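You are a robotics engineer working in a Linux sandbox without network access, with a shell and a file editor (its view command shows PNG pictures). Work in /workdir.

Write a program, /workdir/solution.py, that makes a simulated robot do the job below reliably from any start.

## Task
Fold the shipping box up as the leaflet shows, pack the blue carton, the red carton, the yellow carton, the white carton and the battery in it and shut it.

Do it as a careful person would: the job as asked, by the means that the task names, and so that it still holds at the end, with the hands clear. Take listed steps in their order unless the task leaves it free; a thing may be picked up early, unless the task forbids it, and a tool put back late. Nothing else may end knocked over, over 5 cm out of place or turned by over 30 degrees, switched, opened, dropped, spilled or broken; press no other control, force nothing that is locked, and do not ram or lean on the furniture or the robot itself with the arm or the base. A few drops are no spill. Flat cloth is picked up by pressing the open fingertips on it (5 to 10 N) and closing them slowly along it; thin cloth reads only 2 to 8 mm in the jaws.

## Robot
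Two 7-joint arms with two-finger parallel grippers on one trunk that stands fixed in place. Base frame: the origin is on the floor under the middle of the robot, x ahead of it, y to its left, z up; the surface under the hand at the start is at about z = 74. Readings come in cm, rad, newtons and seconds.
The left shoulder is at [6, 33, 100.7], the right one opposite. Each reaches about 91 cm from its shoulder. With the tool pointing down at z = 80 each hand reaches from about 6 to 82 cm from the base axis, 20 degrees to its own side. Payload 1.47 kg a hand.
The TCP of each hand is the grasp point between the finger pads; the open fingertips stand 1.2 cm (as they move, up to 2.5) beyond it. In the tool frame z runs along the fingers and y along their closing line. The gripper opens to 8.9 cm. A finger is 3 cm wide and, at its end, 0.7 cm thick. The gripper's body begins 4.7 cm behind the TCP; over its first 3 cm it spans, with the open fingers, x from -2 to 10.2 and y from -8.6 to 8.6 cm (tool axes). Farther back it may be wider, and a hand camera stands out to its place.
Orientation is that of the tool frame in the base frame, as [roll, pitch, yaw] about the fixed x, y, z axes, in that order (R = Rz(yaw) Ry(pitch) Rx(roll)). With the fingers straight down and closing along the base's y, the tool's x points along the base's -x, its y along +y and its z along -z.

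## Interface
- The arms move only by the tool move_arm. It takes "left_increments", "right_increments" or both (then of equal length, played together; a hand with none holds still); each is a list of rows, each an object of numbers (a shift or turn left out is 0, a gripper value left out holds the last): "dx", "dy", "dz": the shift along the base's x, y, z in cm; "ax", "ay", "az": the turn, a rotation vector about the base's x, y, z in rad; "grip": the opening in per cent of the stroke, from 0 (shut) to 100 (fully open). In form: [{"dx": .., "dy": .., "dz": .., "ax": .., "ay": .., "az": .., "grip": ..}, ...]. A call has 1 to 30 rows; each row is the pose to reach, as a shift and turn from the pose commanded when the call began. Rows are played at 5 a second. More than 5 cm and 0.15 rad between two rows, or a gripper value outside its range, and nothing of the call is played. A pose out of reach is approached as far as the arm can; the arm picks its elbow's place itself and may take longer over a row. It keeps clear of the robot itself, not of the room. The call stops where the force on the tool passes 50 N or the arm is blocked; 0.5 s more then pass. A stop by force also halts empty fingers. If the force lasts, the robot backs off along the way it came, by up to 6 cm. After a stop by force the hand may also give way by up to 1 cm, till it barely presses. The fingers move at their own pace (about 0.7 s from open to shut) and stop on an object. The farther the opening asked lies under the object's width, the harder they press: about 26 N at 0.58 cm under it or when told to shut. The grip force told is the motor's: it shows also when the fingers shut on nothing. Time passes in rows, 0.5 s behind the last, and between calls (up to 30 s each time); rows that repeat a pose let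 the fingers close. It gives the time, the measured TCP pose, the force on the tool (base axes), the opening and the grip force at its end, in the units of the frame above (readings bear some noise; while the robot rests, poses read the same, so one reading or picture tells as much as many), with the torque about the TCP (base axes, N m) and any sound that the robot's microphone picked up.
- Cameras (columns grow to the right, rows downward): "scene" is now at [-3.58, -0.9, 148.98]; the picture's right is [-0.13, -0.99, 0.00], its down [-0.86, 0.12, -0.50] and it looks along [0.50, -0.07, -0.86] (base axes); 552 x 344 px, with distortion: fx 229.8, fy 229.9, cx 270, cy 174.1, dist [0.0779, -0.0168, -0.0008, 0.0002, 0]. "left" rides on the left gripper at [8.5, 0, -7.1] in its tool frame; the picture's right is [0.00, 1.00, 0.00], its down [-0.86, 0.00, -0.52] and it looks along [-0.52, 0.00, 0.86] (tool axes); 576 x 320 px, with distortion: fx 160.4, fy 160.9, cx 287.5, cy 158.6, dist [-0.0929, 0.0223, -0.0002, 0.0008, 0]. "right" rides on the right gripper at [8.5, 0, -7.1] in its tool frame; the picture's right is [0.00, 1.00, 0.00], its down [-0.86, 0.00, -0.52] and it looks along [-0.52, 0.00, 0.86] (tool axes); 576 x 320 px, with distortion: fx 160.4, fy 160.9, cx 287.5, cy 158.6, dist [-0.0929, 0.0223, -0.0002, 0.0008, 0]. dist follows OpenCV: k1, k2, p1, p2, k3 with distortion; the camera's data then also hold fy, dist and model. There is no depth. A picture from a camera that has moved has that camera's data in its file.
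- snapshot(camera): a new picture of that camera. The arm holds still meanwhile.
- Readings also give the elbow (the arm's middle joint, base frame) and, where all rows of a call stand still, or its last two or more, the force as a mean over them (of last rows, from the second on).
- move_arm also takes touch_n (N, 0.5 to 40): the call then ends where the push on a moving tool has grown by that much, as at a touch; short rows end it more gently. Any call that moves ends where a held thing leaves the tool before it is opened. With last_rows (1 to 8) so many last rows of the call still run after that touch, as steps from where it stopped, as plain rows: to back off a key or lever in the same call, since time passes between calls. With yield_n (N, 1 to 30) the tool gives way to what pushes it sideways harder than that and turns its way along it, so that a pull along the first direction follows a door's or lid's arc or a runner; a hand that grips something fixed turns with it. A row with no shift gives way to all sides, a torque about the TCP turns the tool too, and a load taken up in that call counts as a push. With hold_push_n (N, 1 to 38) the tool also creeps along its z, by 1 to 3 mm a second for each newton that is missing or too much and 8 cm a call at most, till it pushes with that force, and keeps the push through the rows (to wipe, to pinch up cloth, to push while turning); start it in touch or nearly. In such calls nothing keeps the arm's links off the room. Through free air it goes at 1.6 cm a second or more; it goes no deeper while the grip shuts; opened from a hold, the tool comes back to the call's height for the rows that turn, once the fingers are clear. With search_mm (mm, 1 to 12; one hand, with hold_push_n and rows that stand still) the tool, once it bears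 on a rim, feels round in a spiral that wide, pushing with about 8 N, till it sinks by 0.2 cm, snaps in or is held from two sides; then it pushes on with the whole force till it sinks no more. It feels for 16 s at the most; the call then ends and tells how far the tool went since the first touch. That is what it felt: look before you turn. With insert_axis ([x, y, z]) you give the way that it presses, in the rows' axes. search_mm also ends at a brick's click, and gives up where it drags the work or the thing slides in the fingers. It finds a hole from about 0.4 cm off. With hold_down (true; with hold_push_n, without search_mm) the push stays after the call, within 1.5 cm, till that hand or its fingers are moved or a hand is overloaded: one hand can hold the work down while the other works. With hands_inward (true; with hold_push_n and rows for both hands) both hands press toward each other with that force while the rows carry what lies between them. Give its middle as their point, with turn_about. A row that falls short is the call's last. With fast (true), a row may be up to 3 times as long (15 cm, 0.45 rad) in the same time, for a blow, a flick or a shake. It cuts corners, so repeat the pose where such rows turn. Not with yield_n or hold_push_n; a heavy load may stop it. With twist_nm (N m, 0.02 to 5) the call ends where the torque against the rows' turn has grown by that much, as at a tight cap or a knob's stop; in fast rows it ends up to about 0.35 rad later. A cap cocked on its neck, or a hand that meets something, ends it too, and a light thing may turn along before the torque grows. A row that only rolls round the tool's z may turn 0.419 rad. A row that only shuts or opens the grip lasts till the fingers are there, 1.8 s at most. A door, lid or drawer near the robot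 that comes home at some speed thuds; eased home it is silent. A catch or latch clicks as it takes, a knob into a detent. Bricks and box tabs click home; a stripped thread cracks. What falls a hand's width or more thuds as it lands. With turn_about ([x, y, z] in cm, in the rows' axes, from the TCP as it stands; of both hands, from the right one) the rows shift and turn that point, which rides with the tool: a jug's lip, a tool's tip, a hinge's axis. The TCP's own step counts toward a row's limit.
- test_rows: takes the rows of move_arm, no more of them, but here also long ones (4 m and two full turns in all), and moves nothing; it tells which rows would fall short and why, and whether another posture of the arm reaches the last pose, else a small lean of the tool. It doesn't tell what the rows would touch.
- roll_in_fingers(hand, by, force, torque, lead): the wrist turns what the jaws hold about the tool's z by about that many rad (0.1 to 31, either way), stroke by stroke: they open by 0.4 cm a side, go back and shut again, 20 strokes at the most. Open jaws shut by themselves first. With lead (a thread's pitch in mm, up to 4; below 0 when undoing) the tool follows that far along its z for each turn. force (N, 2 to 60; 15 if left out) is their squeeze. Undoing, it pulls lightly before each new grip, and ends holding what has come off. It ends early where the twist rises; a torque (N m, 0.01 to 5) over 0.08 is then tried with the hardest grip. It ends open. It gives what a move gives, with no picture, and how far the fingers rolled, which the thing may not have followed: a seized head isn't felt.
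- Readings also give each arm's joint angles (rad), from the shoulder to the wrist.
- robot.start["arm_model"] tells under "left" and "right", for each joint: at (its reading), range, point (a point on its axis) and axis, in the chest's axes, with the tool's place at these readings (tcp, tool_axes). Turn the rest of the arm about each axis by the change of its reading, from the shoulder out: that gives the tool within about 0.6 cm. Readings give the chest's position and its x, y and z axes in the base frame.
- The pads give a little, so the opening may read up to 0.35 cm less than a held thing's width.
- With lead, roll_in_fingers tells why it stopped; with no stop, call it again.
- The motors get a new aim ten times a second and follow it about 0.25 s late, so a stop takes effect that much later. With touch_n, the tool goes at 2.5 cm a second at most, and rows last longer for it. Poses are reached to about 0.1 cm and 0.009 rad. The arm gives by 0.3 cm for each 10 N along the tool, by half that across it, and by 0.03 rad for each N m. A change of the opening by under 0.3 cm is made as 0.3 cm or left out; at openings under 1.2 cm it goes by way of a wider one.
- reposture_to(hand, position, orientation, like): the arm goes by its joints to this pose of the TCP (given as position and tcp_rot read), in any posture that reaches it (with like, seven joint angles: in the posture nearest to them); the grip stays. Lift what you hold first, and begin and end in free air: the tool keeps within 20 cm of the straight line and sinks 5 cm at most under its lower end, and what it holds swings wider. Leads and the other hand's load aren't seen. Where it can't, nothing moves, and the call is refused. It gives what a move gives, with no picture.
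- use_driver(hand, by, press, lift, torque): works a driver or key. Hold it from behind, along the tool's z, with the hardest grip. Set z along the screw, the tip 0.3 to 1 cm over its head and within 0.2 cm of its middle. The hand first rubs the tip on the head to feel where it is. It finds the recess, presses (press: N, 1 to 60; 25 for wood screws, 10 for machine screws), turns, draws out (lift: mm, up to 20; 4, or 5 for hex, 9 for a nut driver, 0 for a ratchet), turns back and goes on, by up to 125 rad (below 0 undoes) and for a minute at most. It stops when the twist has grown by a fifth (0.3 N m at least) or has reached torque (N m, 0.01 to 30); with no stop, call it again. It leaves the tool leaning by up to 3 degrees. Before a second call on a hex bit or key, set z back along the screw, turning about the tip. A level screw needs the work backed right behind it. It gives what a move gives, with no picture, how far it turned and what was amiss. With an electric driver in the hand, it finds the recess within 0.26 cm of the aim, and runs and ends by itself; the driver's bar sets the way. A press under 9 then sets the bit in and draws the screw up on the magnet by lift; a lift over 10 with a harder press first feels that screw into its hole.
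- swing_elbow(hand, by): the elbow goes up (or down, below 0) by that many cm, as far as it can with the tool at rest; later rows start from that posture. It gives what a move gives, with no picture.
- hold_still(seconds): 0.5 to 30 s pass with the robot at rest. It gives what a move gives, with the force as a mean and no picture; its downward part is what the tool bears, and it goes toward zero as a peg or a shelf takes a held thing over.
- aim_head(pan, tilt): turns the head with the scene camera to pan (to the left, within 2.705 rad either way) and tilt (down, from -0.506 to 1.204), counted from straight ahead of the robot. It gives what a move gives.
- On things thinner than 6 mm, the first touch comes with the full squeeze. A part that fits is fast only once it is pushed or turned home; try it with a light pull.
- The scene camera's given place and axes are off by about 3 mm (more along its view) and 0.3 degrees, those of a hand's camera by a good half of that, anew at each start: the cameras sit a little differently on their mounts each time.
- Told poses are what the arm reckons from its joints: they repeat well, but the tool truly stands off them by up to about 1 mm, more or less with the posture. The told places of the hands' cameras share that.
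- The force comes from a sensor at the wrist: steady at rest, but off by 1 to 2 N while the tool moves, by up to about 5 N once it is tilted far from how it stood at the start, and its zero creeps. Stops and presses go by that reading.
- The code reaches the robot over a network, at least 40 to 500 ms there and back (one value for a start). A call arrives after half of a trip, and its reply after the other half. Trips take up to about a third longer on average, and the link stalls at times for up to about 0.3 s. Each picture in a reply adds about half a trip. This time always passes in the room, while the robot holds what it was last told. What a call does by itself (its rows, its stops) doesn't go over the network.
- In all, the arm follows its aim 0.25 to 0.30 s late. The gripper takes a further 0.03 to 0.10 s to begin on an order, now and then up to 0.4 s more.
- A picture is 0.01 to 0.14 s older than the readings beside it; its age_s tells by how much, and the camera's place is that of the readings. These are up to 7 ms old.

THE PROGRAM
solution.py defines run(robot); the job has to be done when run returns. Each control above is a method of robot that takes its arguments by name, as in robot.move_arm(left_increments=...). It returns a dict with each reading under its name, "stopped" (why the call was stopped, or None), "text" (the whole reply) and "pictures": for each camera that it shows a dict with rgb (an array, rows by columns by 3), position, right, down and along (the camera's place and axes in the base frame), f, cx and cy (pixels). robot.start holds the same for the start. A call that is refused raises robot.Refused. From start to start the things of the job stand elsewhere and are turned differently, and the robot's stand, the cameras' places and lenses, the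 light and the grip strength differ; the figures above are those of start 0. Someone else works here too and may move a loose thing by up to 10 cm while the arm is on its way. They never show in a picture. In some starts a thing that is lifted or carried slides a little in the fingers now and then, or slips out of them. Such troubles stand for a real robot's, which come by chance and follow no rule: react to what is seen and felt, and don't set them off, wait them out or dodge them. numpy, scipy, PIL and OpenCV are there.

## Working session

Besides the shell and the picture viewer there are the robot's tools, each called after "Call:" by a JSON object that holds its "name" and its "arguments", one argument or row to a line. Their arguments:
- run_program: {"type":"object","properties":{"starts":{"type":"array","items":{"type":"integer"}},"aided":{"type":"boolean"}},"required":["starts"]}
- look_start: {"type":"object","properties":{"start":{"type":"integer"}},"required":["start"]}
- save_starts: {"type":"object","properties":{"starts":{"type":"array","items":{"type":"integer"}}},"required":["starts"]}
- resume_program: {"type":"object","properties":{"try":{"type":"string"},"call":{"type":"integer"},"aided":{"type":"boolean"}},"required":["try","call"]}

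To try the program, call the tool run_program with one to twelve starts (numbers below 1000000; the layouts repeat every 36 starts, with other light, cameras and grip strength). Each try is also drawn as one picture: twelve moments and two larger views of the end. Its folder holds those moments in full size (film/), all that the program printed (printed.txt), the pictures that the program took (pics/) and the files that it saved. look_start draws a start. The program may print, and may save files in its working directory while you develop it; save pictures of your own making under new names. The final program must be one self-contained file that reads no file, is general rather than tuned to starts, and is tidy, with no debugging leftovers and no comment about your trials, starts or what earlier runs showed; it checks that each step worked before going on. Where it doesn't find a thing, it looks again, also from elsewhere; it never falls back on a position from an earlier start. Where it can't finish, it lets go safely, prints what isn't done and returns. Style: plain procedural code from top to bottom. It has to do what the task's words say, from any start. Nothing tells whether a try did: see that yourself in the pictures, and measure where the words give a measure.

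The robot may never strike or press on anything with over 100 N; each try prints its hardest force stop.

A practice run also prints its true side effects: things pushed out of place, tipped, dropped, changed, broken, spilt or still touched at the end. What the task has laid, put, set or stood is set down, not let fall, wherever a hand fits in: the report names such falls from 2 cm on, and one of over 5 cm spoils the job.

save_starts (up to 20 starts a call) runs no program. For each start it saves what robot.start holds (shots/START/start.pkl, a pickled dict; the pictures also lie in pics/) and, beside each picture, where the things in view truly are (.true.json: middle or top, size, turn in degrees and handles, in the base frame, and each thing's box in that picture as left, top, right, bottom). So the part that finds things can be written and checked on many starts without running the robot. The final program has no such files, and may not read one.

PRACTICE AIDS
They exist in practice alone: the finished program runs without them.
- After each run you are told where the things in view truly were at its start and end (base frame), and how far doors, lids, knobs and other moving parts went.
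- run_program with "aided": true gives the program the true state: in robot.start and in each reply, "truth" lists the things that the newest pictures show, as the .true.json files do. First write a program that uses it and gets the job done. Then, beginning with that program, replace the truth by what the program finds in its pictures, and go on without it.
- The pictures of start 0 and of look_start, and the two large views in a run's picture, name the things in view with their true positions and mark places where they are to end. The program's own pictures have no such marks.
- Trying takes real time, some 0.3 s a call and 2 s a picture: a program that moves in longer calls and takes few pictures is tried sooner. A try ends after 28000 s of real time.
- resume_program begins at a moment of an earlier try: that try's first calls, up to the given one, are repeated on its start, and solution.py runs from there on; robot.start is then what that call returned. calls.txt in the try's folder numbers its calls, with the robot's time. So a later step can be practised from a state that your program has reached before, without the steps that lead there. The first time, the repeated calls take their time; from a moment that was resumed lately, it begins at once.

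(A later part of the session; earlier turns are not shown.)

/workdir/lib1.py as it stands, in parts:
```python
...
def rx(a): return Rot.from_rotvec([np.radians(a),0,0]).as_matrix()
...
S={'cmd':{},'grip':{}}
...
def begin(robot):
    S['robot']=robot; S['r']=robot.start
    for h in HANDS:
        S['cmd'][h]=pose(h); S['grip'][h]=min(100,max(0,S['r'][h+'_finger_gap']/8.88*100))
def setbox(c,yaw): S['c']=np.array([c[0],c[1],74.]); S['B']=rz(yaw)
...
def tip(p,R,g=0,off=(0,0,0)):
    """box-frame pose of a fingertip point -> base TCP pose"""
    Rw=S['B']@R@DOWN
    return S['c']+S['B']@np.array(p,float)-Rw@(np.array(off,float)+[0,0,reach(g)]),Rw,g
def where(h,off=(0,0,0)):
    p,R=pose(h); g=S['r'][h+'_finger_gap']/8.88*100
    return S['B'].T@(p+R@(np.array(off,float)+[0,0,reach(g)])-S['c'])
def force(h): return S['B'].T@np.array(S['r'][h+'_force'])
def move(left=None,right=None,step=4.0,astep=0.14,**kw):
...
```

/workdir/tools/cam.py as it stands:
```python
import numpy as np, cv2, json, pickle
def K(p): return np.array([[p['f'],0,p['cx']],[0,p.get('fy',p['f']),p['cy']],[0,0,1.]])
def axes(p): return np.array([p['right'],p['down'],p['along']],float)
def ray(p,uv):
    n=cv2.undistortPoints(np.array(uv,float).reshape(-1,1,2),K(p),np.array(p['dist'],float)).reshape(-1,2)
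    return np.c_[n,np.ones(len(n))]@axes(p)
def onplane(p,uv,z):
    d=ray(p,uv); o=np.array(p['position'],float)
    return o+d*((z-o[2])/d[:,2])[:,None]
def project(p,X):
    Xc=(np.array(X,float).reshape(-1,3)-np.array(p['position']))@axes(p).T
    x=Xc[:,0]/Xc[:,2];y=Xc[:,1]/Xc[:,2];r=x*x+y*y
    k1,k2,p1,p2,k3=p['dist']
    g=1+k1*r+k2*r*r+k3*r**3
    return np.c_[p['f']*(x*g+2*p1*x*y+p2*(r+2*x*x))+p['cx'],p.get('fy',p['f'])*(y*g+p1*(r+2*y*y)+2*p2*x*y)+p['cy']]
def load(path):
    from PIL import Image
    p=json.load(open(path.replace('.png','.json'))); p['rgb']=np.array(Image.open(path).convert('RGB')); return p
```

View /workdir/view/a.png

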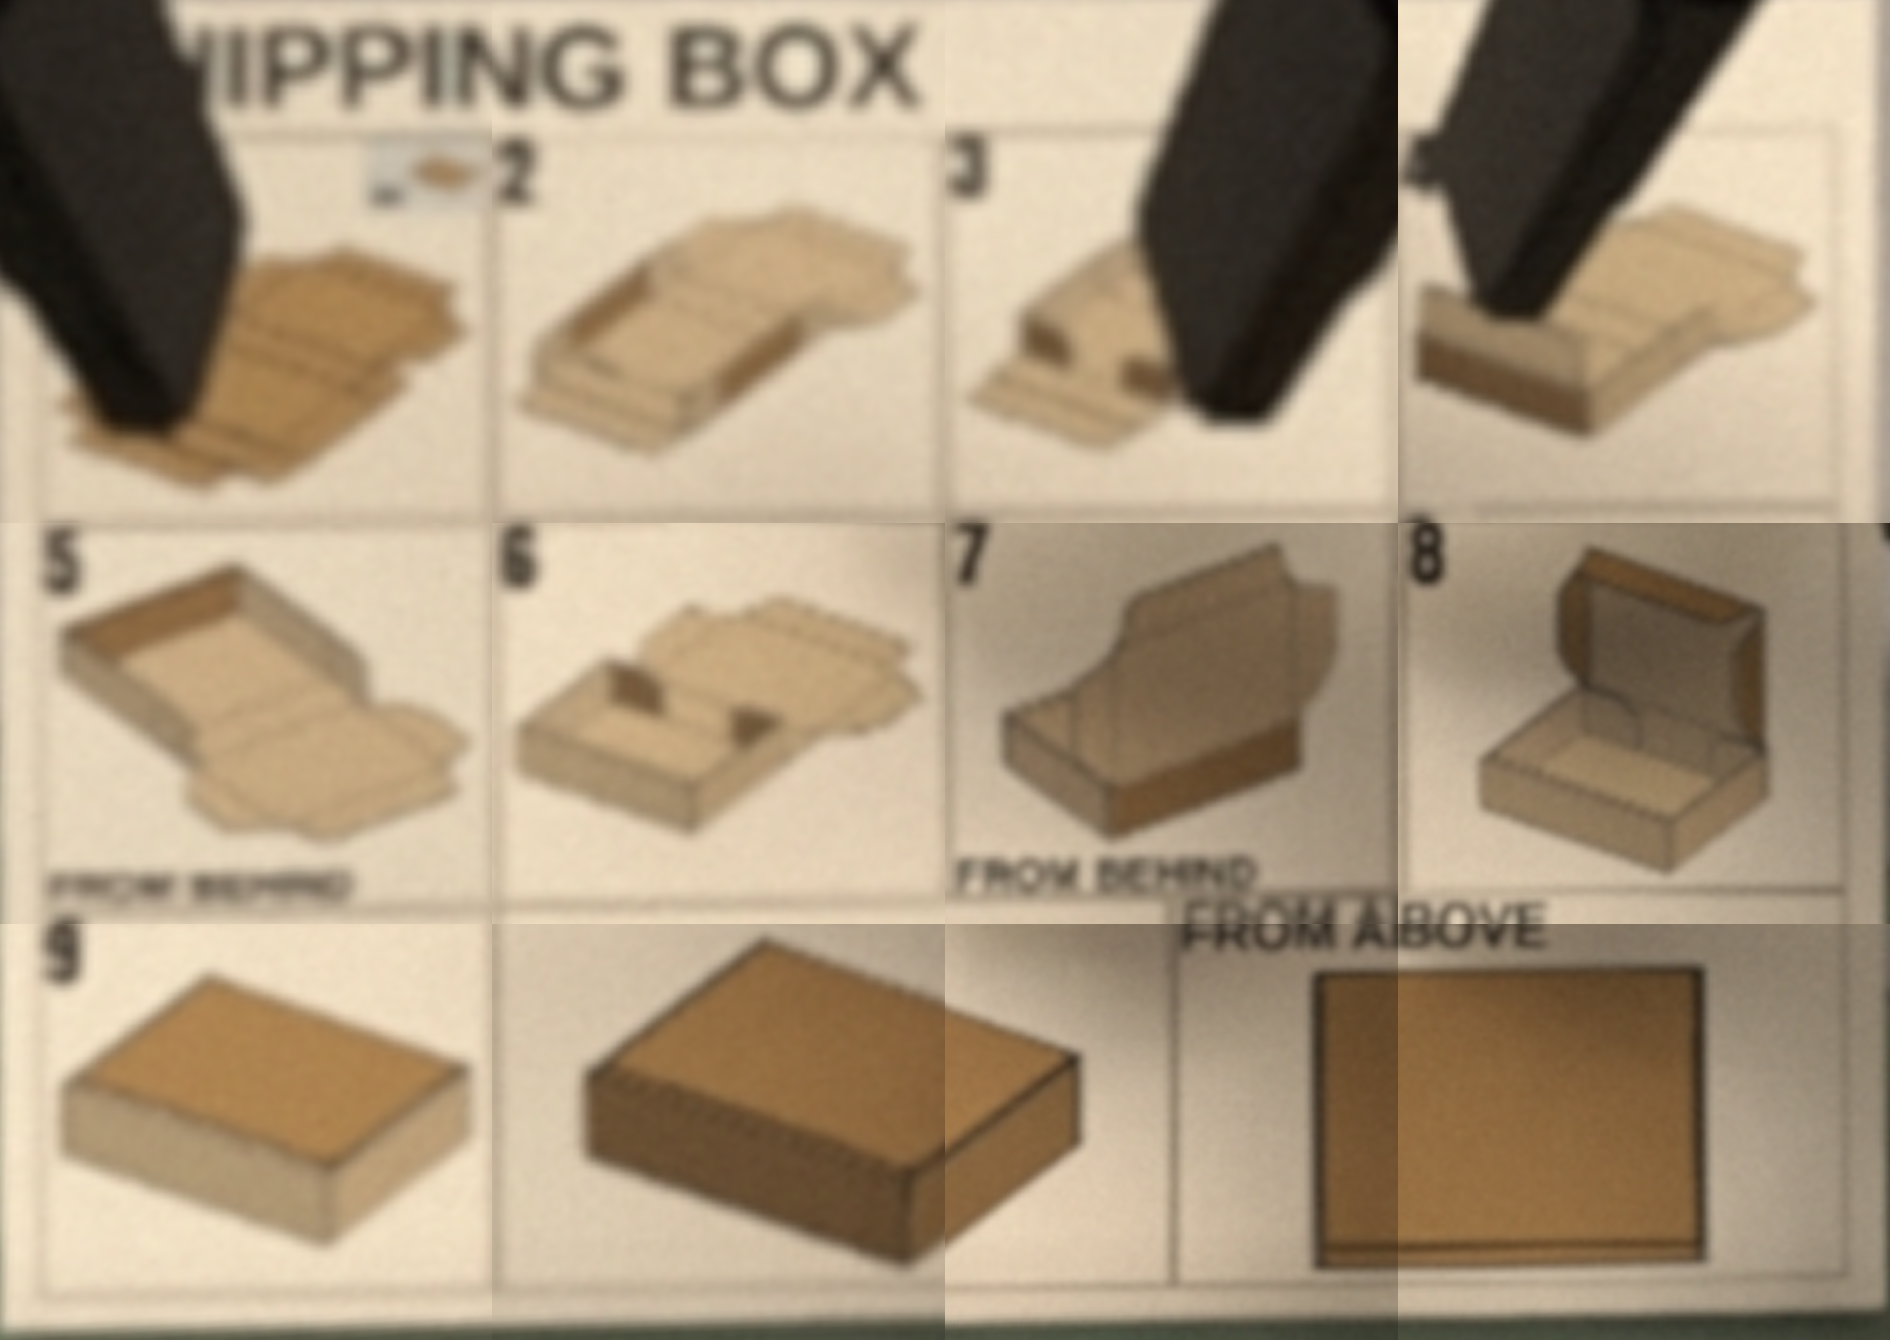

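View /workdir/view/b.png

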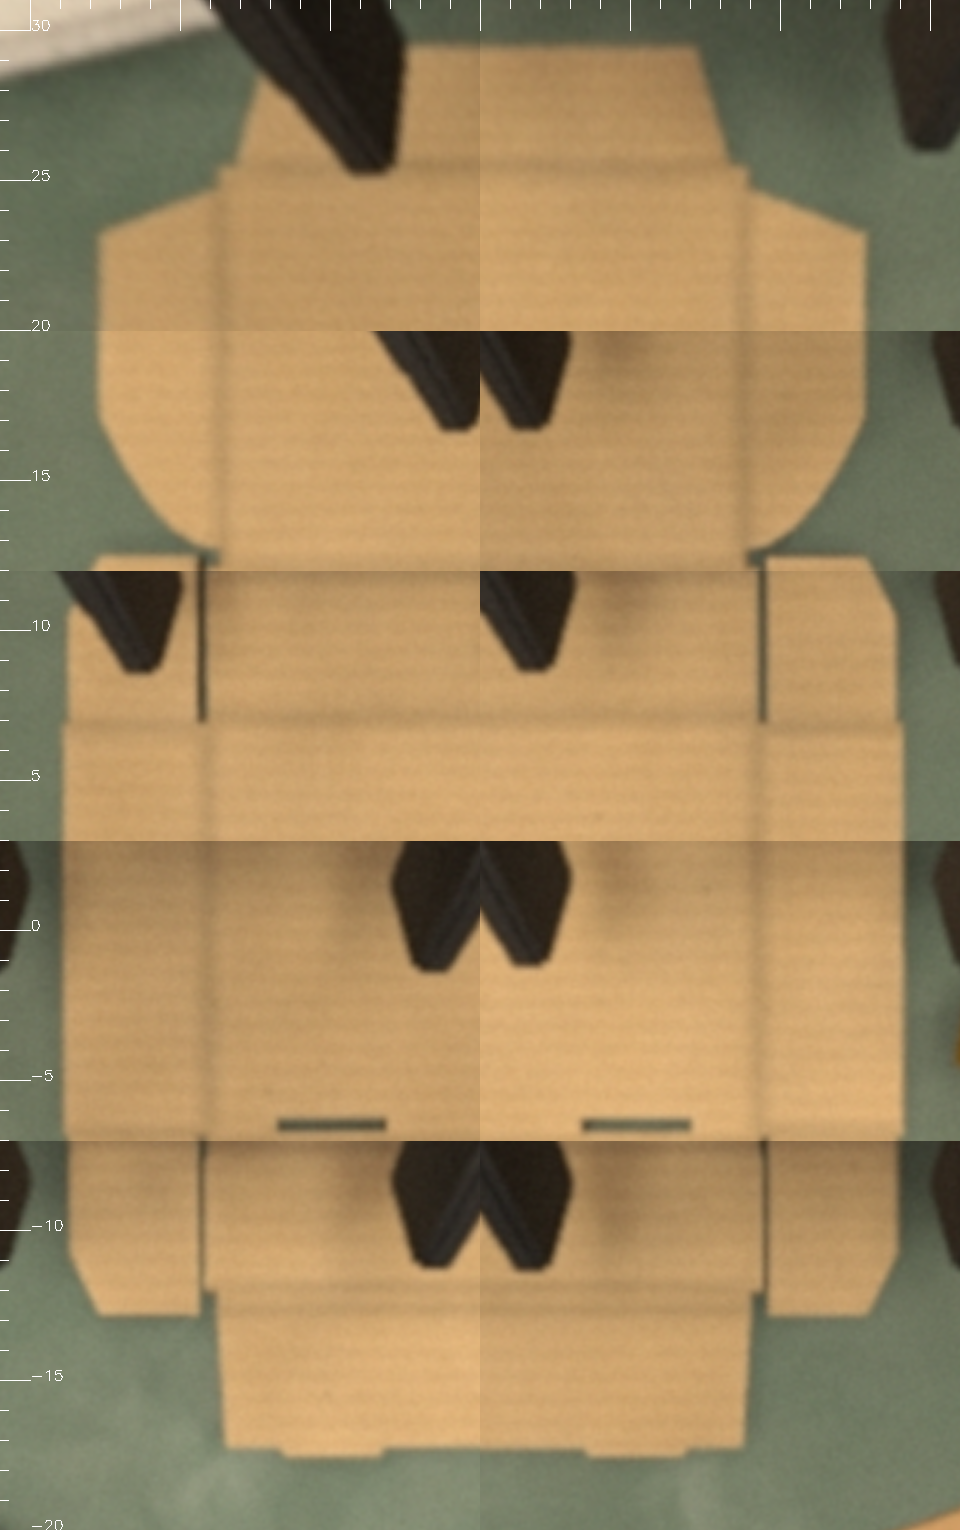

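```bash
cd /workdir; cat tools/summ.py | head -30; python3 tools/summ.py 2>&1 | cut -c1-220 | head -80; cat tools/sil.py; grep -l "50 N\|STOP" runs/*/printed.txt
```

```text
import json,glob
for s in range(36):
    T={}
    for c in ['scene','left','right']:
        d=json.load(open(f'shots/{s}/pics/000_{c}.true.json'))
        for t in d['things']:
            key=(t['name'],tuple(t.get('centre',t.get('top'))))
            T[key]=t
    print('==',s)
    for k,t in T.items():
        if 'moves' in t: continue
        print('   ',t['name'],t.get('centre',t.get('top')),t.get('size'),t.get('yaw'))
    print('   parts:',[t['name'][13:] for t in T.values() if 'moves' in t])
== 0
    shipping box [49.6, -0.7, 74.1] [18.3, 14.3, 0.3] -110.0
    carton [34.0, -27.5, 75.0] [8.8, 3.0, 2.1] 50.0
    shipping box inside [49.8, -0.8, 74.3] [15.6, 10.6] -110.0
    carton [34.1, 25.7, 75.0] [8.8, 3.0, 2.1] 94.0
    carton [39.5, -17.0, 74.9] [5.8, 2.4, 1.8] -122.0
    carton [69.1, 29.6, 75.0] [5.2, 2.7, 2.0] 41.0
    battery [63.7, 18.6, 74.8] [4.8, 2.6, 1.7] -58.0
    polish bottle [39.2, 37.0, 78.4] [3.2, 3.2, 8.8] -90.0
    duster [54.8, 41.1, 76.0] None None
   parts: ['left front ear', 'left side', 'right side', 'right front ear', 'right back ear', 'left back ear', 'front wall']
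== 1
    shipping box [39.2, -0.3, 74.1] [18.3, 14.3, 0.3] -75.0
    carton [61.1, -28.6, 75.0] [8.8, 3.0, 2.1] -139.0
    shipping box inside [39.4, -0.3, 74.3] [15.6, 10.6] -75.0
    carton [34.1, 17.8, 75.0] [8.8, 3.0, 2.1] 42.0
    carton [45.3, -27.7, 74.9] [5.8, 2.4, 1.8] -95.0
    carton [63.1, 23.3, 75.0] [5.2, 2.7, 2.0] -21.0
    battery [55.0, 22.0, 74.8] [4.8, 2.6, 1.7] -170.0
    polish bottle [39.2, 32.0, 78.4] [3.2, 3.2, 8.8] -90.0
    oil bottle [39.2, 38.5, 77.8] [2.6, 2.6, 7.6] -90.0
    duster [54.8, 36.1, 76.0] None None
   parts: ['right back ear', 'right side', 'right lid wing', 'right front ear', 'left back ear', 'left lid wing']
== 2
    shipping box [40.9, -1.1, 74.1] [18.3, 14.3, 0.3] -62.0
    carton [32.0, -26.2, 75.0] [8.8, 3.0, 2.1] -22.0
    shipping box inside [41.0, -1.1, 74.3] [15.6, 10.6] -62.0
    carton [44.6, 21.4, 75.0] [8.8, 3.0, 2.1] 92.0
    carton [69.6, -11.1, 74.9] [5.8, 2.4, 1.8] -23.0
    carton [59.2, 27.4, 75.0] [5.2, 2.7, 2.0] 130.0
    battery [31.7, 31.3, 74.8] [4.8, 2.6, 1.7] 120.0
    polish bottle [39.2, 37.0, 78.4] [3.2, 3.2, 8.8] -90.0
    oil bottle [39.2, 43.5, 77.8] [2.6, 2.6, 7.6] -90.0
    duster [54.8, 41.1, 76.0] None None
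    lube bottle [39.2, 49.5, 77.0] [1.8, 1.8, 6.0] -90.0
    pick tin [32.2, 40.5, 75.4] [4.2, 4.2, 2.8] -90.0
    fret eraser [32.2, 48.5, 75.5] [1.8, 4.4, 3.0] 0.0
   parts: ['left lid wing', 'right side', 'right back ear']
== 3
    shipping box [48.2, -8.1, 74.1] [18.3, 14.3, 0.3] -99.0
    carton [56.0, -26.7, 75.0] [8.8, 3.0, 2.1] 4.0
    shipping box inside [48.3, -8.1, 74.3] [15.6, 10.6] -99.0
    carton [42.1, 18.5, 75.0] [8.8, 3.0, 2.1] 32.0
    carton [42.7, -28.3, 74.9] [5.8, 2.4, 1.8] -96.0
    carton [62.8, 13.5, 75.0] [5.2, 2.7, 2.0] 139.0
    battery [70.1, 9.9, 74.8] [4.8, 2.6, 1.7] 95.0
    polish bottle [44.2, 32.0, 78.4] [3.2, 3.2, 8.8] -90.0
   parts: ['left front ear', 'left side', 'left back ear', 'front wall', 'wall top', 'right front ear', 'right side', 'inner wall']
== 4
    shipping box [50.5, 5.5, 74.1] [18.3, 14.3, 0.3] -96.0
    carton [39.4, -18.0, 75.0] [8.8, 3.0, 2.1] 141.0
    shipping box inside [50.7, 5.5, 74.3] [15.6, 10.6] -96.0
    carton [46.9, 24.8, 75.0] [8.8, 3.0, 2.1] 111.0
    carton [54.6, -16.5, 74.9] [5.8, 2.4, 1.8] 132.0
    carton [62.0, 25.3, 75.0] [5.2, 2.7, 2.0] -123.0
    battery [72.9, 24.0, 74.8] [4.8, 2.6, 1.7] -154.0
    polish bottle [39.2, 37.0, 78.4] [3.2, 3.2, 8.8] -90.0
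   parts: ['right side', 'right front ear', 'right back ear', 'left front ear', 'front wall', 'left side', 'wall top', 'inner wall']
== 5
    shipping box [57.7, -2.4, 74.1] [18.3, 14.3, 0.3] -88.0
    carton [83.1, -26.3, 75.0] [8.8, 3.0, 2.1] -162.0
    shipping box inside [57.8, -2.4, 74.3] [15.6, 10.6] -88.0
    carton [57.4, 21.3, 75.0] [8.8, 3.0, 2.1] -42.0
    carton [64.5, -26.4, 74.9] [5.8, 2.4, 1.8] -41.0
    carton [61.4, 29.9, 75.0] [5.2, 2.7, 2.0] 83.0
    battery [72.2, 18.6, 74.8] [4.8, 2.6, 1.7] -163.0
    polish bottle [54.2, 37.0, 78.4] [3.2, 3.2, 8.8] -90.0
    pick tin [47.2, 40.5, 75.4] [4.2, 4.2, 2.8] -90.0
   parts: ['right front ear', 'inner wall', 'wall top', 'front wall', 'right side', 'left front ear', 'left side']
== 6
    shipping box [48.8, 7.7, 74.1] [18.3, 14.3, 0.3] -100.0
    carton [66.1, -21.3, 75.0] [8.8, 3.0, 2.1] -172.0
    shipping box inside [49.0, 7.7, 74.3] [15.6, 10.6] -100.0
    carton [53.9, 32.5, 75.0] [8.8, 3.0, 2.1] -106.0
    carton [43.7, -14.2, 74.9] [5.8, 2.4, 1.8] -53.0
    carton [65.7, 38.3, 75.0] [5.2, 2.7, 2.0] -51.0
    battery [63.5, 23.7, 74.8] [4.8, 2.6, 1.7] 159.0
    polish bottle [44.2, 47.0, 78.4] [3.2, 3.2, 8.8] -90.0
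    oil bottle [44.2, 53.5, 77.8] [2.6, 2.6, 7.6] -90.0
    duster [59.8, 51.1, 76.0] None None
import sys,glob; sys.path.insert(0,'tools')
from cam import *
from PIL import Image
fs=sorted(glob.glob('runs/017_start0/pics/*left.png'))[-6:]
sc=22; tiles=[]
for i,f in enumerate(fs):
    p=load(f)
    A,Z=np.meshgrid(np.arange(-12*sc,12*sc)/sc,np.arange(-24*sc,4*sc)/sc)
    P=np.stack([48+A,-12.05+(0 if i<3 else 0.5)+0*A,85.05-Z],-1)
    uv=project(p,P.reshape(-1,3)).reshape(A.shape+(2,)).astype(np.float32)
    im=cv2.remap(p['rgb'],uv[...,0],uv[...,1],cv2.INTER_CUBIC)
    im=(255*(im/255.)**0.6).astype(np.uint8)
    for k in range(-12,13,2): cv2.line(im,((k+12)*sc,0),((k+12)*sc,999),(0,255,255) if k else (255,0,0),1); cv2.putText(im,str(k),((k+12)*sc+2,12),0,0.4,(0,0,255))
    for k in range(-24,5,2): cv2.line(im,(0,(k+24)*sc),(999,(k+24)*sc),(0,255,255) if k else (255,0,0),1); cv2.putText(im,str(k),(2,(k+24)*sc-2),0,0.4,(0,0,255))
    tiles.append(im)
Image.fromarray(np.vstack([np.hstack(tiles[:3]),np.hstack(tiles[3:])])).save('view/a.png')
runs/005_start0/printed.txt
runs/014_start0/printed.txt
```

```bash
cd /workdir; cat > tools/lay.py <<'E'
import json,numpy as np
LAY={}
for s in range(36):
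    T={}
    for c in ['scene','left','right']:
        d=json.load(open(f'/workdir/shots/{s}/pics/000_{c}.true.json'))
        for t in d['things']: T[(t['name'],tuple(t.get('centre',t.get('top'))))]=t
    L=list(T.values()); b=[t for t in L if t['name']=='shipping box']
    LAY[s]=dict(box=(b[0]['centre'][0],b[0]['centre'][1],(b[0]['yaw']+90+180)%360-180) if b else None,
      items=[t for t in L if t['name'] in('carton','battery')],other=[t for t in L if t['name'] not in('carton','battery') and 'shipping' not in t['name']])
if __name__=='__main__':
    for s,l in LAY.items():
        if not l['box']: print(s,None); continue
        x,y,a=l['box']; c,si=np.cos(np.radians(a)),np.sin(np.radians(a))
        f=lambda t:((t['centre'][0]-x)*c+(t['centre'][1]-y)*si,-(t['centre'][0]-x)*si+(t['centre'][1]-y)*c)
        print('%2d (%.0f,%3.0f,%3.0f)'%(s,x,y,a),' '.join('%s(%3.0f,%3.0f)'%(('%.0f'%t['size'][0]),*f(t)) for t in l['items']),'|',' '.join('%s(%.0f,%.0f)'%(t['name'][:3],*f(t)) for t in l['other'] if abs(f(t)[1])<38))
E
python3 tools/lay.py; cat runs/014_start0/printed.txt | cut -c1-250; tail -25 runs/014_start0/solution.py; python3 tools/sil.py
```

```text
 0 (50, -1,-20) 9( -5,-31) 9(-24, 20) 6( -4,-19) 5(  8, 35) 5(  7, 23) | pol(-23,32)
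 1 (39, -0, 15) 9( 14,-33) 9( -0, 19) 6( -1,-28) 5( 29, 17) 5( 21, 17) | pol(8,31) oil(10,37) dus(24,31)
 2 (41, -1, 28) 9(-20,-18) 9( 14, 18) 6( 21,-22) 5( 30, 17) 5(  7, 33) | pol(16,34) dus(32,31)
 3 (48, -8, -9) 9( 11,-17) 9(-10, 25) 6( -2,-21) 5( 11, 24) 5( 19, 21) | 
 4 (50,  6, -6) 9( -9,-25) 9( -6, 19) 6(  6,-21) 5(  9, 21) 5( 20, 21) | pol(-15,30)
 5 (58, -2,  2) 9( 25,-25) 9(  1, 24) 6(  6,-24) 5(  5, 32) 5( 15, 20) | 
 6 (49,  8,-10) 9( 22,-26) 9(  1, 25) 6( -1,-22) 5( 11, 33) 5( 12, 18) | pol(-11,38)
 7 (50,  9, 29) 9(-17,-13) 9( 19, 26) 6( -4,-20) 5( 12, 20) 5(  3, 26) | pol(14,36)
 8 (44,  0,  2) 9(-13,-31) 9( -2, 18) 6( -0,-19) 5(  5, 31) 5( 15, 26) | pol(-3,37)
 9 (56,  6,-20) 9( 32,-10) 9(-10, 20) 6( 21,-17) 5(-17, 26) 5(  3, 19) | pol(-19,31) pic(-27,32) oil(-21,37)
10 (52, -1,-20) 9( -3,-20) 9( 17, 23) 6( 38,  1) 5( 26, 26) 5(  3, 26) | pol(-15,35) pic(-23,36)
11 (58, -2, -1) 9( -7,-19) 9(-13, 19) 6(  9,-20) 5(-11, 28) 5( 14, 18) | 
12 (45,  8, -3) 9( 10,-27) 9( -3, 18) 6( 28,-19) 5( 22, 23) 5( -5, 27) | pol(-3,34) pic(-10,37)
13 (54,-14, 15) 9( -0,-28) 9( 29, 17) 6(  8,-19) 5(  5, 36) 5( 18, 26) | 
14 (52, -3,-18) 9(  5,-22) 9(-11, 20) 6( -8,-26) 5(-19, 26) 5(  8, 21) | pol(-20,35)
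15 (54,  9, 21) 9(-13,-19) 9( 31, 18) 6(  3,-24) 5( 18, 20) 5(  9, 29) | pol(10,37)
16 (61,-20, -8) 9(-11,-19) 9( -6, 25) 6(  5,-18) 5( -3, 36) 5(  7, 30) | 
17 (51,  6,-12) 9(  5,-24) 9( -2, 19) 6( 18,-26) 5( -7, 25) 5( 11, 21) | pol(-14,29) pic(-21,31)
18 (57, -4,-28) 9( 16,-30) 9(-18, 15) 6(  4,-24) 5(  1, 21) 5(  3, 29) | pol(-19,30) pic(-27,30)
19 (57,  8, -9) 9( -3,-21) 9(-20, 26) 6( 11,-18) 5( 16, 29) 5(  9, 21) | pol(-14,37)
20 (45,-12,-10) 9( -4,-24) 9( -8, 23) 6(  8,-22) 5( 11, 32) 5( 16, 17) | pol(-12,37)
21 (47,  8,-20) 9(  0,-29) 9(-20, 12) 6( 12,-24) 5( -6, 23) 5( 12, 28) | 
22 (46, -0, 19) 9(  2,-21) 9( -5, 32) 6(-13,-24) 5( 12, 27) 5( 24, 17) | pol(5,37)
23 (49, -4,  1) 9( -8,-18) 9(-10, 26) 6( 20,-23) 5(  4, 27) 5(  3, 20) | 
24 (50,-12,  2) 9( -3,-22) 9(-12, 22) 6(-14,-19) 5( 10, 22) 5(  2, 21) | 
25 (51, -5,-39) 9(  7,-22) 9(-10, 21) 6( 32,-16) 5(  2, 22) 5(-26, 15) | pol(-29,24)
26 (43, -6, -5) 9( 22,-19) 9( -6, 24) 6( 10,-20) 5(  5, 30) 5( 20, 36) | 
27 (46, -1, -3) 9( -3,-27) 9( -2, 27) 6( 11,-26) 5( 13, 19) 5( 11, 25) | pol(-4,37)
28 (58,  0,  1) 9(  8,-21) 9( -0, 26) 6( -1,-28) 5(  6, 21) 5( 22, 20) | pol(-3,37)
29 (46,  4, -9) 9(  5,-26) 9( -8, 19) 6( -7,-21) 5( 20, 25) 5( 10, 18) | pol(-8,37)
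30 (46, -5, -1) 9(  2,-22) 9(-10, 21) 6( 14,-19) 5(  1, 25) 5( 12, 27) | pol(-8,37)
31 (48, -5, 19) 9(  1,-28) 9( -6, 26) 6(  9,-20) 5( 30, 28) 5(  7, 28) | 
32 (45,-10, 15) 9(  2,-19) 9( -4, 28) 6( 16,-27) 5(  6, 20) 5( 11, 27) | 
33 (56, -8, 16) 9( 20,-27) 9( -6, 23) 6(  6,-22) 5( 13, 20) 5(  2, 19) | 
34 (50,  6,-34) 9(  1,-29) 9( -3, 32) 6( 16,-20) 5( -4, 20) 5(-21, -0) | pol(-29,23)
35 (56,  6,-32) 9(  7,-22) 9(-20, 19) 6( 31,-13) 5(-13, 23) 5(  0, 26) | pol(-24,27) oil(-28,32) pic(-32,26)
   138 right tip [ 0.05 -6.76  3.1 ] F [ 0.64 -2.64  1.  ] gap 0.0 t 134.8
  [right] held: box[50.2, -0.5, 74.1] -20 tilt 0 rs=134 ls=0 bw=0 rbe=-0 fw=0 rfe=0 wt=-0 lbe=0 lfe=0 iw=-0
   after right tip [ 0.03 -6.75  3.09] F [ 0.91 -2.22  1.2 ] gap 0.0 t 160.8
  [right] released long: box[50.2, -0.5, 74.1] -20 tilt 0 rs=80 ls=0 bw=0 fw=0 rbe=-0 rfe=-0 wt=-0 lbe=0 lfe=-0 iw=-0
   138 right tip [ 0.07 -6.74  3.04] F [ 0.91 -3.08  0.  ] gap 0.0 t 182.3
  [right] held: box[50.2, -0.5, 74.1] -20 tilt 0 rs=134 ls=0 rbe=-0 bw=0 fw=0 rfe=-0 wt=-0 lbe=0 lfe=-0 iw=-0
  [right] released rep: box[50.2, -0.5, 74.1] -20 tilt 0 rs=80 ls=0 bw=0 fw=0 rbe=-0 rfe=-0 wt=-0 lbe=0 lfe=-0 iw=-0
   short left [-0.51 -0.01 -1.04] head pan, tilt: [-0.134, 1.044]
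   150 right tip [ 0.06 -6.4   2.68] F [-0.36 -7.79  6.4 ] gap 0.0 t 192.5
  [right] held: box[50.1, -0.5, 74.1] -20 tilt 0 rs=141 ls=0 rbe=-12 rfe=-12 lbe=0 lfe=0 bw=0 fw=0 wt=-0 iw=-0
  [right] released 150: box[50.1, -0.5, 74.1] -20 tilt 0 ls=0 rs=82 lbe=0 lfe=0 rbe=-2 bw=0 rfe=-2 fw=0 wt=-0 iw=-0
   STOP stopped in row 8 (left hand): the force on the tool passed its limit at 50 N (the readings are from after the stop); the commanded pose is now the measured one
   160 right tip [ 0.22 -6.09  2.81] F [ 0.03 -2.12  3.5 ] gap 0.0 t 198.8
  [right] held: box[50.4, -0.1, 74.1] -20 tilt 0 rs=138 ls=0 rbe=-9 rfe=-9 lbe=0 bw=0 lfe=0 fw=0 wt=-0 iw=-0
  [right] released 160: box[50.4, -0.1, 74.1] -20 tilt 0 ls=0 rs=82 lbe=0 bw=0 lfe=0 rbe=-1 fw=0 rfe=-1 wt=-0 iw=-0
   170 right tip [ 0.15 -5.7   2.13] F [ -3.29 -11.42  21.5 ] gap 0.0 t 204.7
  [right] held: box[50.6, 0.2, 74.1] -20 tilt 0 rs=147 ls=0 rbe=-28 rfe=-28 lbe=0 bw=0 lfe=0 fw=0 wt=-0 iw=-0
  [right] released 170: box[50.6, 0.1, 74.1] -20 tilt 0 ls=0 rs=85 lbe=0 bw=0 lfe=0 fw=0 rfe=-16 rbe=-16 wt=-0 iw=-0
   180 right tip [ 0.14 -5.48  1.75] F [ -4.42 -10.66  26.8 ] gap 0.0 t 210.7
  [right] held: box[50.7, 0.3, 74.1] -20 tilt 0 rs=155 ls=0 rbe=-56 rfe=-56 lbe=0 bw=0 fw=0 lfe=0 wt=-0 iw=-0
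  [right] released 180: box[50.7, 0.3, 74.1] -20 tilt 0 ls=0 rs=88 rfe=-34 rbe=-34 lbe=0 bw=0 fw=0 lfe=0 wt=-0 iw=-0
   190 right tip [ 0.07 -5.42  1.24] F [ -4.85 -10.07  24.6 ] gap 0.0 t 216.6
  [right] held: box[50.7, 0.3, 74.1] -20 tilt 0 rs=161 ls=0 rfe=-78 rbe=-78 lbe=0 bw=0 fw=0 lfe=0 wt=-0 iw=-0
  [right] released 190: box[50.7, 0.3, 74.1] -20 tilt 0 ls=0 rs=91 rfe=-38 rbe=-38 lbe=0 bw=0 fw=0 lfe=0 wt=-0 iw=-0
def touch(h,xy,R,g,off=(0,0,0),z0=0.6,f=1.5):
    move(**{h:tip((*xy,z0),R,g,off)})
    move(**{h:tip((*xy,-0.6),R,g,off)},step=0.1,touch_n=2)
    for k in range(4):
        p,Rr=S['cmd'][h]; r=move(**{h:[(p-[0,0,0.08],Rr,g)]*2})
        if r[h+'_force'][2]>f: break
    print('  touch',h,where(h,off),force(h))
    return where(h,off)[2]
def run(robot):
    begin(robot); setbox((50.2,-0.5),-20)
    RR=rx(25)
    def at(a,r=3.8): return tip((0,-9.15-r*cosd(a)-0.5*sind(a),max(0.3,0.15+r*sind(a)-0.5*cosd(a))),RR,0)
    def cyc(amax,hold,tag,n=1):
        move(right=tip((0,-13,3.5),RR,0))
        for k in range(n):
            move(right=[at(a) for a in np.linspace(70,amax,8)])
            if k<n-1: move(right=[at(a) for a in np.linspace(amax,70,4)])
        rep('right',amax); look('right','held')
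        if hold: S['r']=robot.hold_still(seconds=hold); rep('right','after')
        move(right=[at(a) for a in np.linspace(amax,100,4)]+[tip((0,-14,4),RR,0)]); look('right','released '+tag)
    cyc(138,25,'long')
    cyc(138,0,'rep',5)
    move(left=tip((0,1,3),rx(-40)));move(left=tip((0,5,3),rx(-40)));move(left=tip((0,5,-0.2),rx(-40)),step=0.5)
    for a in (150,160,170,180,190): cyc(a,0,str(a))
    robot.snapshot(camera='scene')
```

View /workdir/view/a.png

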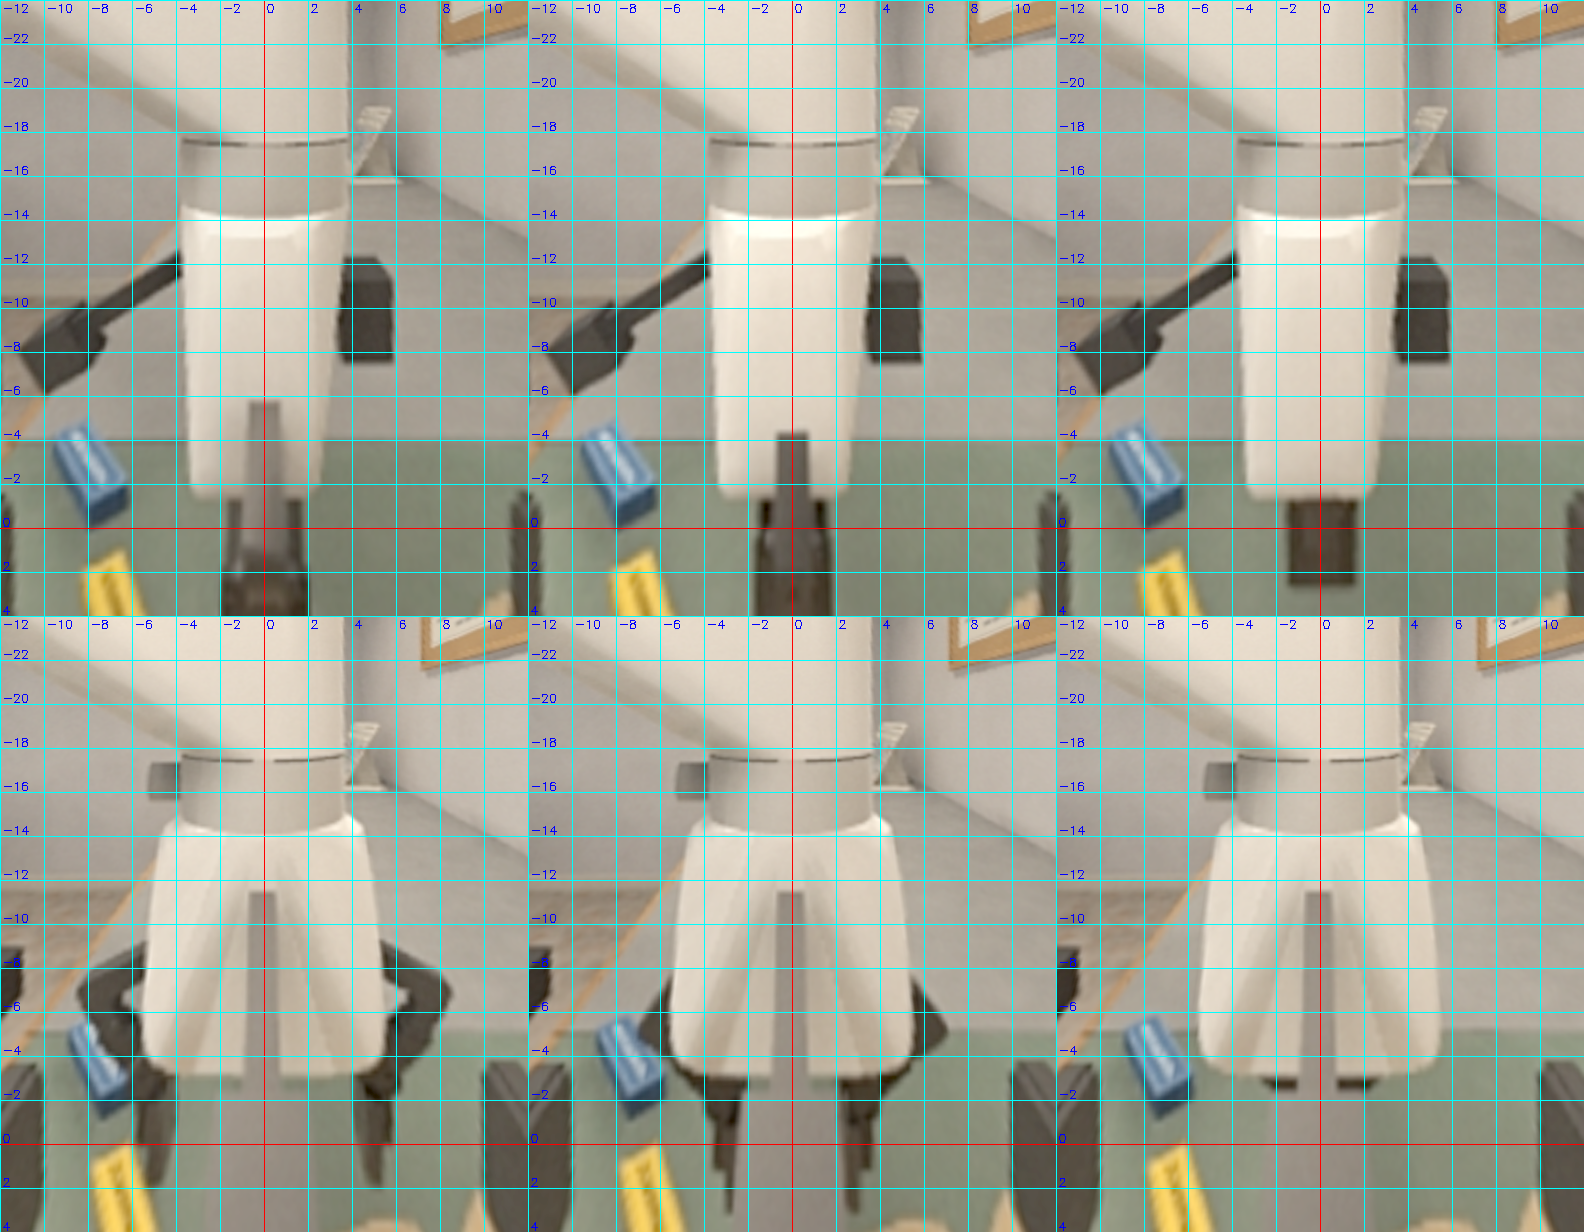

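View /workdir/runs/014_start0/film.png

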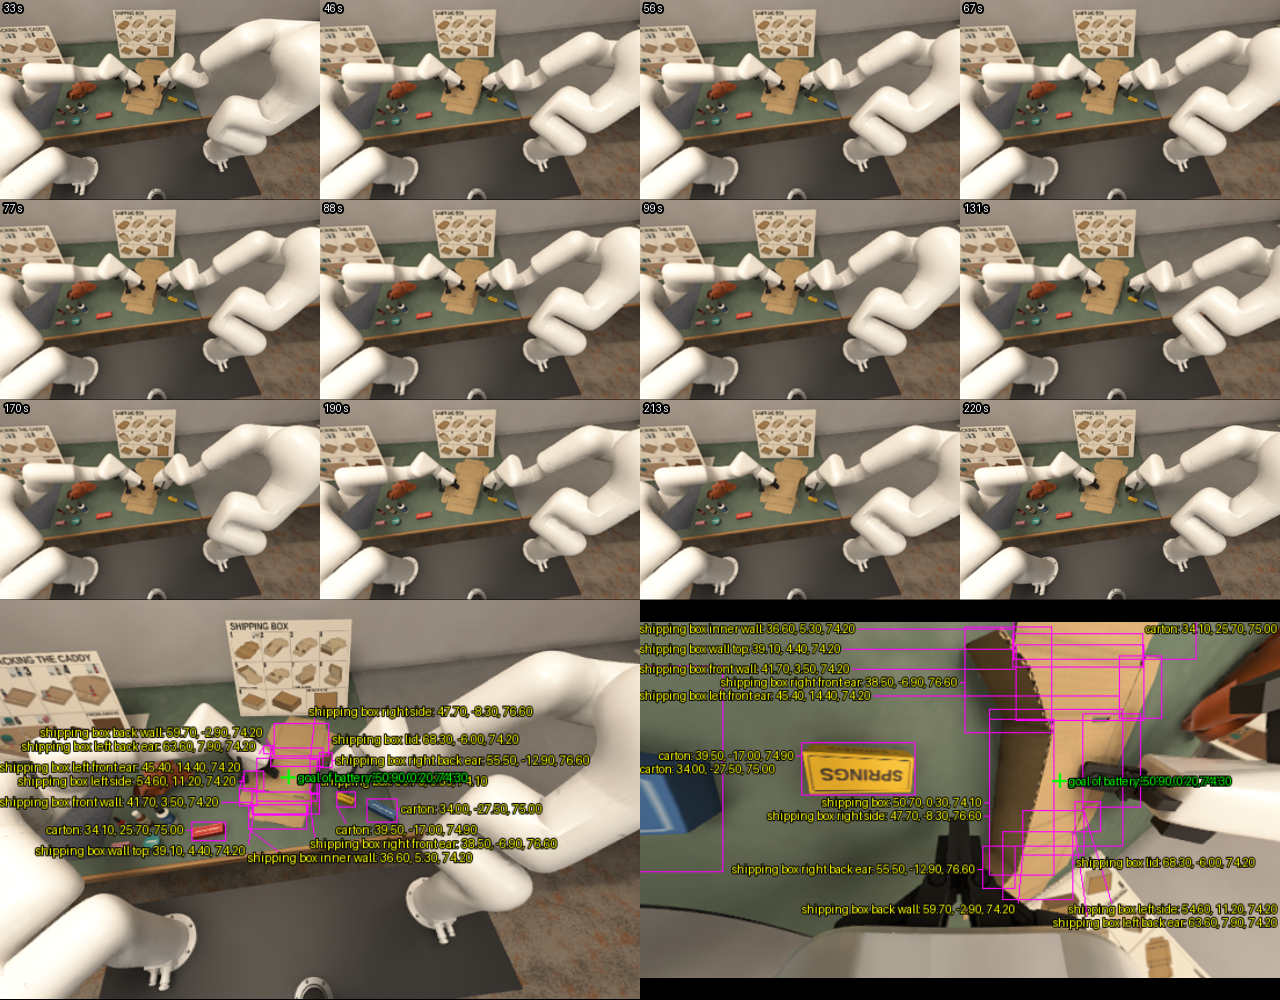

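```bash
cd /workdir; tail -32 runs/014_start0/calls.txt; python3 - <<'E'
import pickle,numpy as np
d=pickle.load(open('shots/0/start.pkl','rb'))
for h in ('left','right'):
    m=d['arm_model'][h]
    print(h); 
    for k in m: print(k,np.round(m[k],2).tolist())
print(d['text'])
E
```

```text
114 182.5 s snapshot
115 184.6 s move_arm
116 184.8 s snapshot
117 185.8 s move_arm
118 187.0 s move_arm
119 189.2 s move_arm
120 190.1 s move_arm
121 192.5 s move_arm
122 192.7 s snapshot
123 194.9 s move_arm
124 195.1 s snapshot
125 196.2 s move_arm
126 198.8 s move_arm
127 199.0 s snapshot
128 201.1 s move_arm
129 201.3 s snapshot
130 202.3 s move_arm
131 204.7 s move_arm
132 204.9 s snapshot
133 207.0 s move_arm
134 207.2 s snapshot
135 208.3 s move_arm
136 210.7 s move_arm
137 210.9 s snapshot
138 212.9 s move_arm
139 213.2 s snapshot
140 214.2 s move_arm
141 216.6 s move_arm
142 216.8 s snapshot
143 218.8 s move_arm
144 219.1 s snapshot
145 219.4 s snapshot
left
at [1.73, -0.39, -1.3, 2.04, -0.39, 1.23, -2.55]
range [[-3.05, 3.05], [-2.02, 2.06], [-3.05, 3.05], [-0.05, 3.16], [-3.05, 3.05], [-1.66, 3.11], [-3.05, 3.05]]
point [[6.0, 33.0, 0.0], [6.0, 33.0, 0.0], [7.8, 43.86, 27.15], [12.58, 41.75, 27.68], [42.99, 24.82, 23.03], [42.99, 24.82, 23.03], [49.27, 20.59, 13.32]]
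axis [[0.0, 0.0, -1.0], [0.99, -0.16, 0.0], [-0.06, -0.37, -0.93], [0.41, 0.84, -0.36], [-0.78, 0.53, 0.33], [0.56, 0.83, 0.0], [0.0, -0.0, 1.0]]Traceback (most recent call last):
  File "<stdin>", line 6, in <module>
    return _wrapfunc(a, 'round', decimals=decimals, out=out)
    return _wrapit(obj, method, *args, **kwds)
    result = getattr(arr, method)(*args, **kwds)
numpy._core._exceptions._UFuncOutputCastingError: Cannot cast ufunc 'multiply' output from dtype('float64') to dtype('bool') with casting rule 'same_kind'
```

```bash
cd /workdir; cat lib1.py > solution.py; cat >> solution.py <<'E'
def run(robot):
    begin(robot); setbox((50.2,-0.5),-20)
    def j(tag):
        r=S['r']; print(tag,where('left'),force('left'),np.array(r['left_joint angles']),np.array(r['left_elbow']),np.array(r['left_tcp_rot']))
    j('start')
    move(left=tip((0,5,1.0),rx(-40)),step=0.5); j('up')
    for k in range(5):
        move(right=[tip((0,-14,4+(k%2)*3),rx(25),0)]*6); j('right moves')
    print(S['r']['text'])
E
```

```text
(no output)
```

Call:
{"name": "resume_program", "arguments": {
  "try": "014_start0",
  "call": 118,
  "aided": true
}}

```text
start 0: the program ran to its end; ended at 199 s after 6 calls; force stops 0; side effects: none; picture: runs/018_start0/film.png
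truly, at the start (base frame, cm): shipping box middle [49.6, -0.7, 74.1], turned -110.0 degrees; carton middle [34.0, -27.5, 75.0], turned 50.0 degrees; shipping box inside top [49.8, -0.8, 74.3], turned -110.0 degrees; carton middle [34.1, 25.7, 75.0], turned 94.0 degrees; carton middle [39.5, -17.0, 74.9], turned -122.0 degrees; carton middle [69.1, 29.6, 75.0], turned 41.0 degrees; battery middle [63.7, 18.6, 74.8], turned -58.0 degrees; shipping box left front ear middle [44.4, 13.5, 74.1], turned to -0.0 degrees (shut 90.0, open 0.0); shipping box left side middle [53.6, 10.2, 74.1], turned to 0.0 degrees (shut 90.0, open 0.0); polish bottle middle [39.2, 37.0, 78.4], turned -90.0 degrees; shipping box right side middle [45.7, -11.6, 74.1], turned to 0.0 degrees (shut 90.0, open 0.0); shipping box right front ear middle [36.5, -8.3, 74.1], turned to -0.0 degrees (shut 90.0, open 0.0); shipping box right back ear middle [54.6, -14.8, 74.1], turned to 0.0 degrees (shut 90.0, open 0.0); shipping box left back ear middle [62.5, 6.9, 74.1], turned to 0.0 degrees (shut 90.0, open 0.0); duster middle [54.8, 41.1, 76.0], its own corners [[48.4, 48.3, 76.8], [53.5, 40.3, 74.1], [51.8, 35.9, 75.9], [60.0, 49.0, 74.1]], 26% lying open; shipping box front wall middle [40.6, 2.6, 74.1], turned to -0.0 degrees (shut 90.0, open 0.0)
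truly, at the end (base frame, cm): shipping box middle [50.0, -0.5, 74.1], turned -110.0 degrees; carton middle [34.0, -27.5, 75.0], turned 50.0 degrees; shipping box inside top [50.2, -0.5, 74.3], turned -110.0 degrees; carton middle [34.1, 25.7, 75.0], turned 94.0 degrees; carton middle [39.5, -17.0, 74.9], turned -122.0 degrees; battery middle [63.7, 18.6, 74.8], turned -58.0 degrees; shipping box left side middle [54.0, 10.4, 74.2], turned to 0.1 degrees (shut 90.0, open 0.0); shipping box right side middle [46.8, -9.5, 76.5], turned to 79.8 degrees (shut 90.0, open 0.0); shipping box left back ear middle [62.9, 7.2, 74.2], turned to 0.1 degrees (shut 90.0, open 0.0); shipping box right back ear middle [55.7, -12.7, 76.5], turned to -0.4 degrees (shut 90.0, open 0.0); shipping box left front ear middle [44.8, 13.7, 74.2], turned to 0.0 degrees (shut 90.0, open 0.0); shipping box back wall middle [59.0, -3.7, 74.2], turned to 0.0 degrees (shut 90.0, open 0.0); shipping box right front ear middle [37.6, -6.2, 76.5], turned to -0.5 degrees (shut 90.0, open 0.0); shipping box front wall middle [41.0, 2.8, 74.2], turned to 0.0 degrees (shut 90.0, open 0.0); shipping box wall top middle [38.4, 3.7, 74.2], turned to -0.0 degrees (shut 90.0, open 0.0); shipping box inner wall middle [35.9, 4.7, 74.2], turned to -0.0 degrees (shut 90.0, open 0.0)
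truly, parts that move: shipping box left front ear turns from 90 (shut) to 0 (open) degrees: -0 at the start, -0 to -0 on the way, 0 at the end; shipping box left side turns from 90 (shut) to 0 (open) degrees: 0 at the start, 0 to 0.1 on the way, 0.1 at the end; shipping box right side turns from 90 (shut) to 0 (open) degrees: 0 at the start, 0 to 134.4 on the way, 79.8 at the end; shipping box right front ear turns from 90 (shut) to 0 (open) degrees: -0 at the start, -0.5 to -0 on the way, -0.5 at the end; shipping box right back ear turns from 90 (shut) to 0 (open) degrees: 0 at the start, -0.4 to 0 on the way, -0.4 at the end; shipping box left back ear turns from 90 (shut) to 0 (open) degrees: 0 at the start, 0 to 0.1 on the way, 0.1 at the end; shipping box front wall turns from 90 (shut) to 0 (open) degrees: -0 at the start, -0 to -0 on the way, 0 at the end; shipping box back wall turns from 90 (shut) to 0 (open) degrees: 0.1 at the start, 0 to 0.1 on the way, 0 at the end
start [-0.06  4.91  3.08] [-0.3  -0.64  0.5 ] [ 2.37 -1.24 -1.9   1.94 -0.61  0.81 -2.85] [ 29.7   49.1  108.62] [-2.44 -0.01  2.79]
up [0.16 5.02 0.99] [-0.15 -0.16  0.3 ] [ 2.37 -1.3  -1.92  1.93 -0.69  0.79 -2.83] [ 30.1   49.39 106.8 ] [-2.44  0.    2.8 ]
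right moves [0.15 5.02 1.  ] [-0.09 -0.03  0.5 ] [ 2.37 -1.3  -1.92  1.93 -0.69  0.79 -2.83] [ 30.1   49.39 106.88] [-2.44  0.    2.8 ]
right moves [0.15 5.04 1.  ] [-0.31 -0.32  0.4 ] [ 2.37 -1.3  -1.92  1.93 -0.69  0.79 -2.83] [ 30.1   49.39 106.88] [-2.44  0.    2.8 ]
right moves [0.14 5.02 1.  ] [-0.26  0.12  0.2 ] [ 2.37 -1.3  -1.92  1.93 -0.69  0.79 -2.83] [ 30.1   49.39 106.88] [-2.44  0.    2.8 ]
right moves [0.15 5.03 1.  ] [-0.5  -0.08  0.3 ] [ 2.37 -1.3  -1.92  1.93 -0.69  0.79 -2.83] [ 30.1   49.39 106.88] [-2.44  0.    2.8 ]
right moves [0.15 5.04 1.  ] [-0.34 -0.23  0.4 ] [ 2.37 -1.3  -1.92  1.93 -0.69  0.79 -2.83] [ 30.1   49.39 106.88] [-2.44  0.    2.8 ]
t: 198.6
left_position: [52.59, 5.67, 76.87]
left_tcp_rot: [-2.442, 0.003, 2.796]
left_force: [-0.4, -0.1, 0.4]
left_mean force: [-0.36, 0.02, 0.35]
left_ft_torque: [0.05, -0.06, 0.02]
left_finger_gap: 0.0
left_gripper_force: 20.5
left_joint angles: [2.374, -1.299, -1.915, 1.934, -0.691, 0.787, -2.833]
left_elbow: [30.1, 49.39, 106.88]
right_position: [45.09, -14.64, 80.15]
right_tcp_rot: [2.707, 0.0, 2.791]
right_force: [0.2, -0.1, -0.2]
right_mean force: [0.48, -0.46, -0.88]
right_ft_torque: [0.02, 0.02, 0.02]
right_finger_gap: 0.0
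right_gripper_force: 20.9
right_joint angles: [-1.014, 0.387, 1.286, 2.621, -0.031, 0.166, -2.555]
right_elbow: [16.81, -40.91, 127.3]
right joints allow a turn about the tool's z of: [6.283, -1.396]
chest position: [0.0, -0.01, 100.7]
chest axes: [[1.0, 0.0, 0.0], [0.0, 1.0, 0.0], [0.0, 0.0, 1.0]]
head pan, tilt: [-0.134, 1.044]
```

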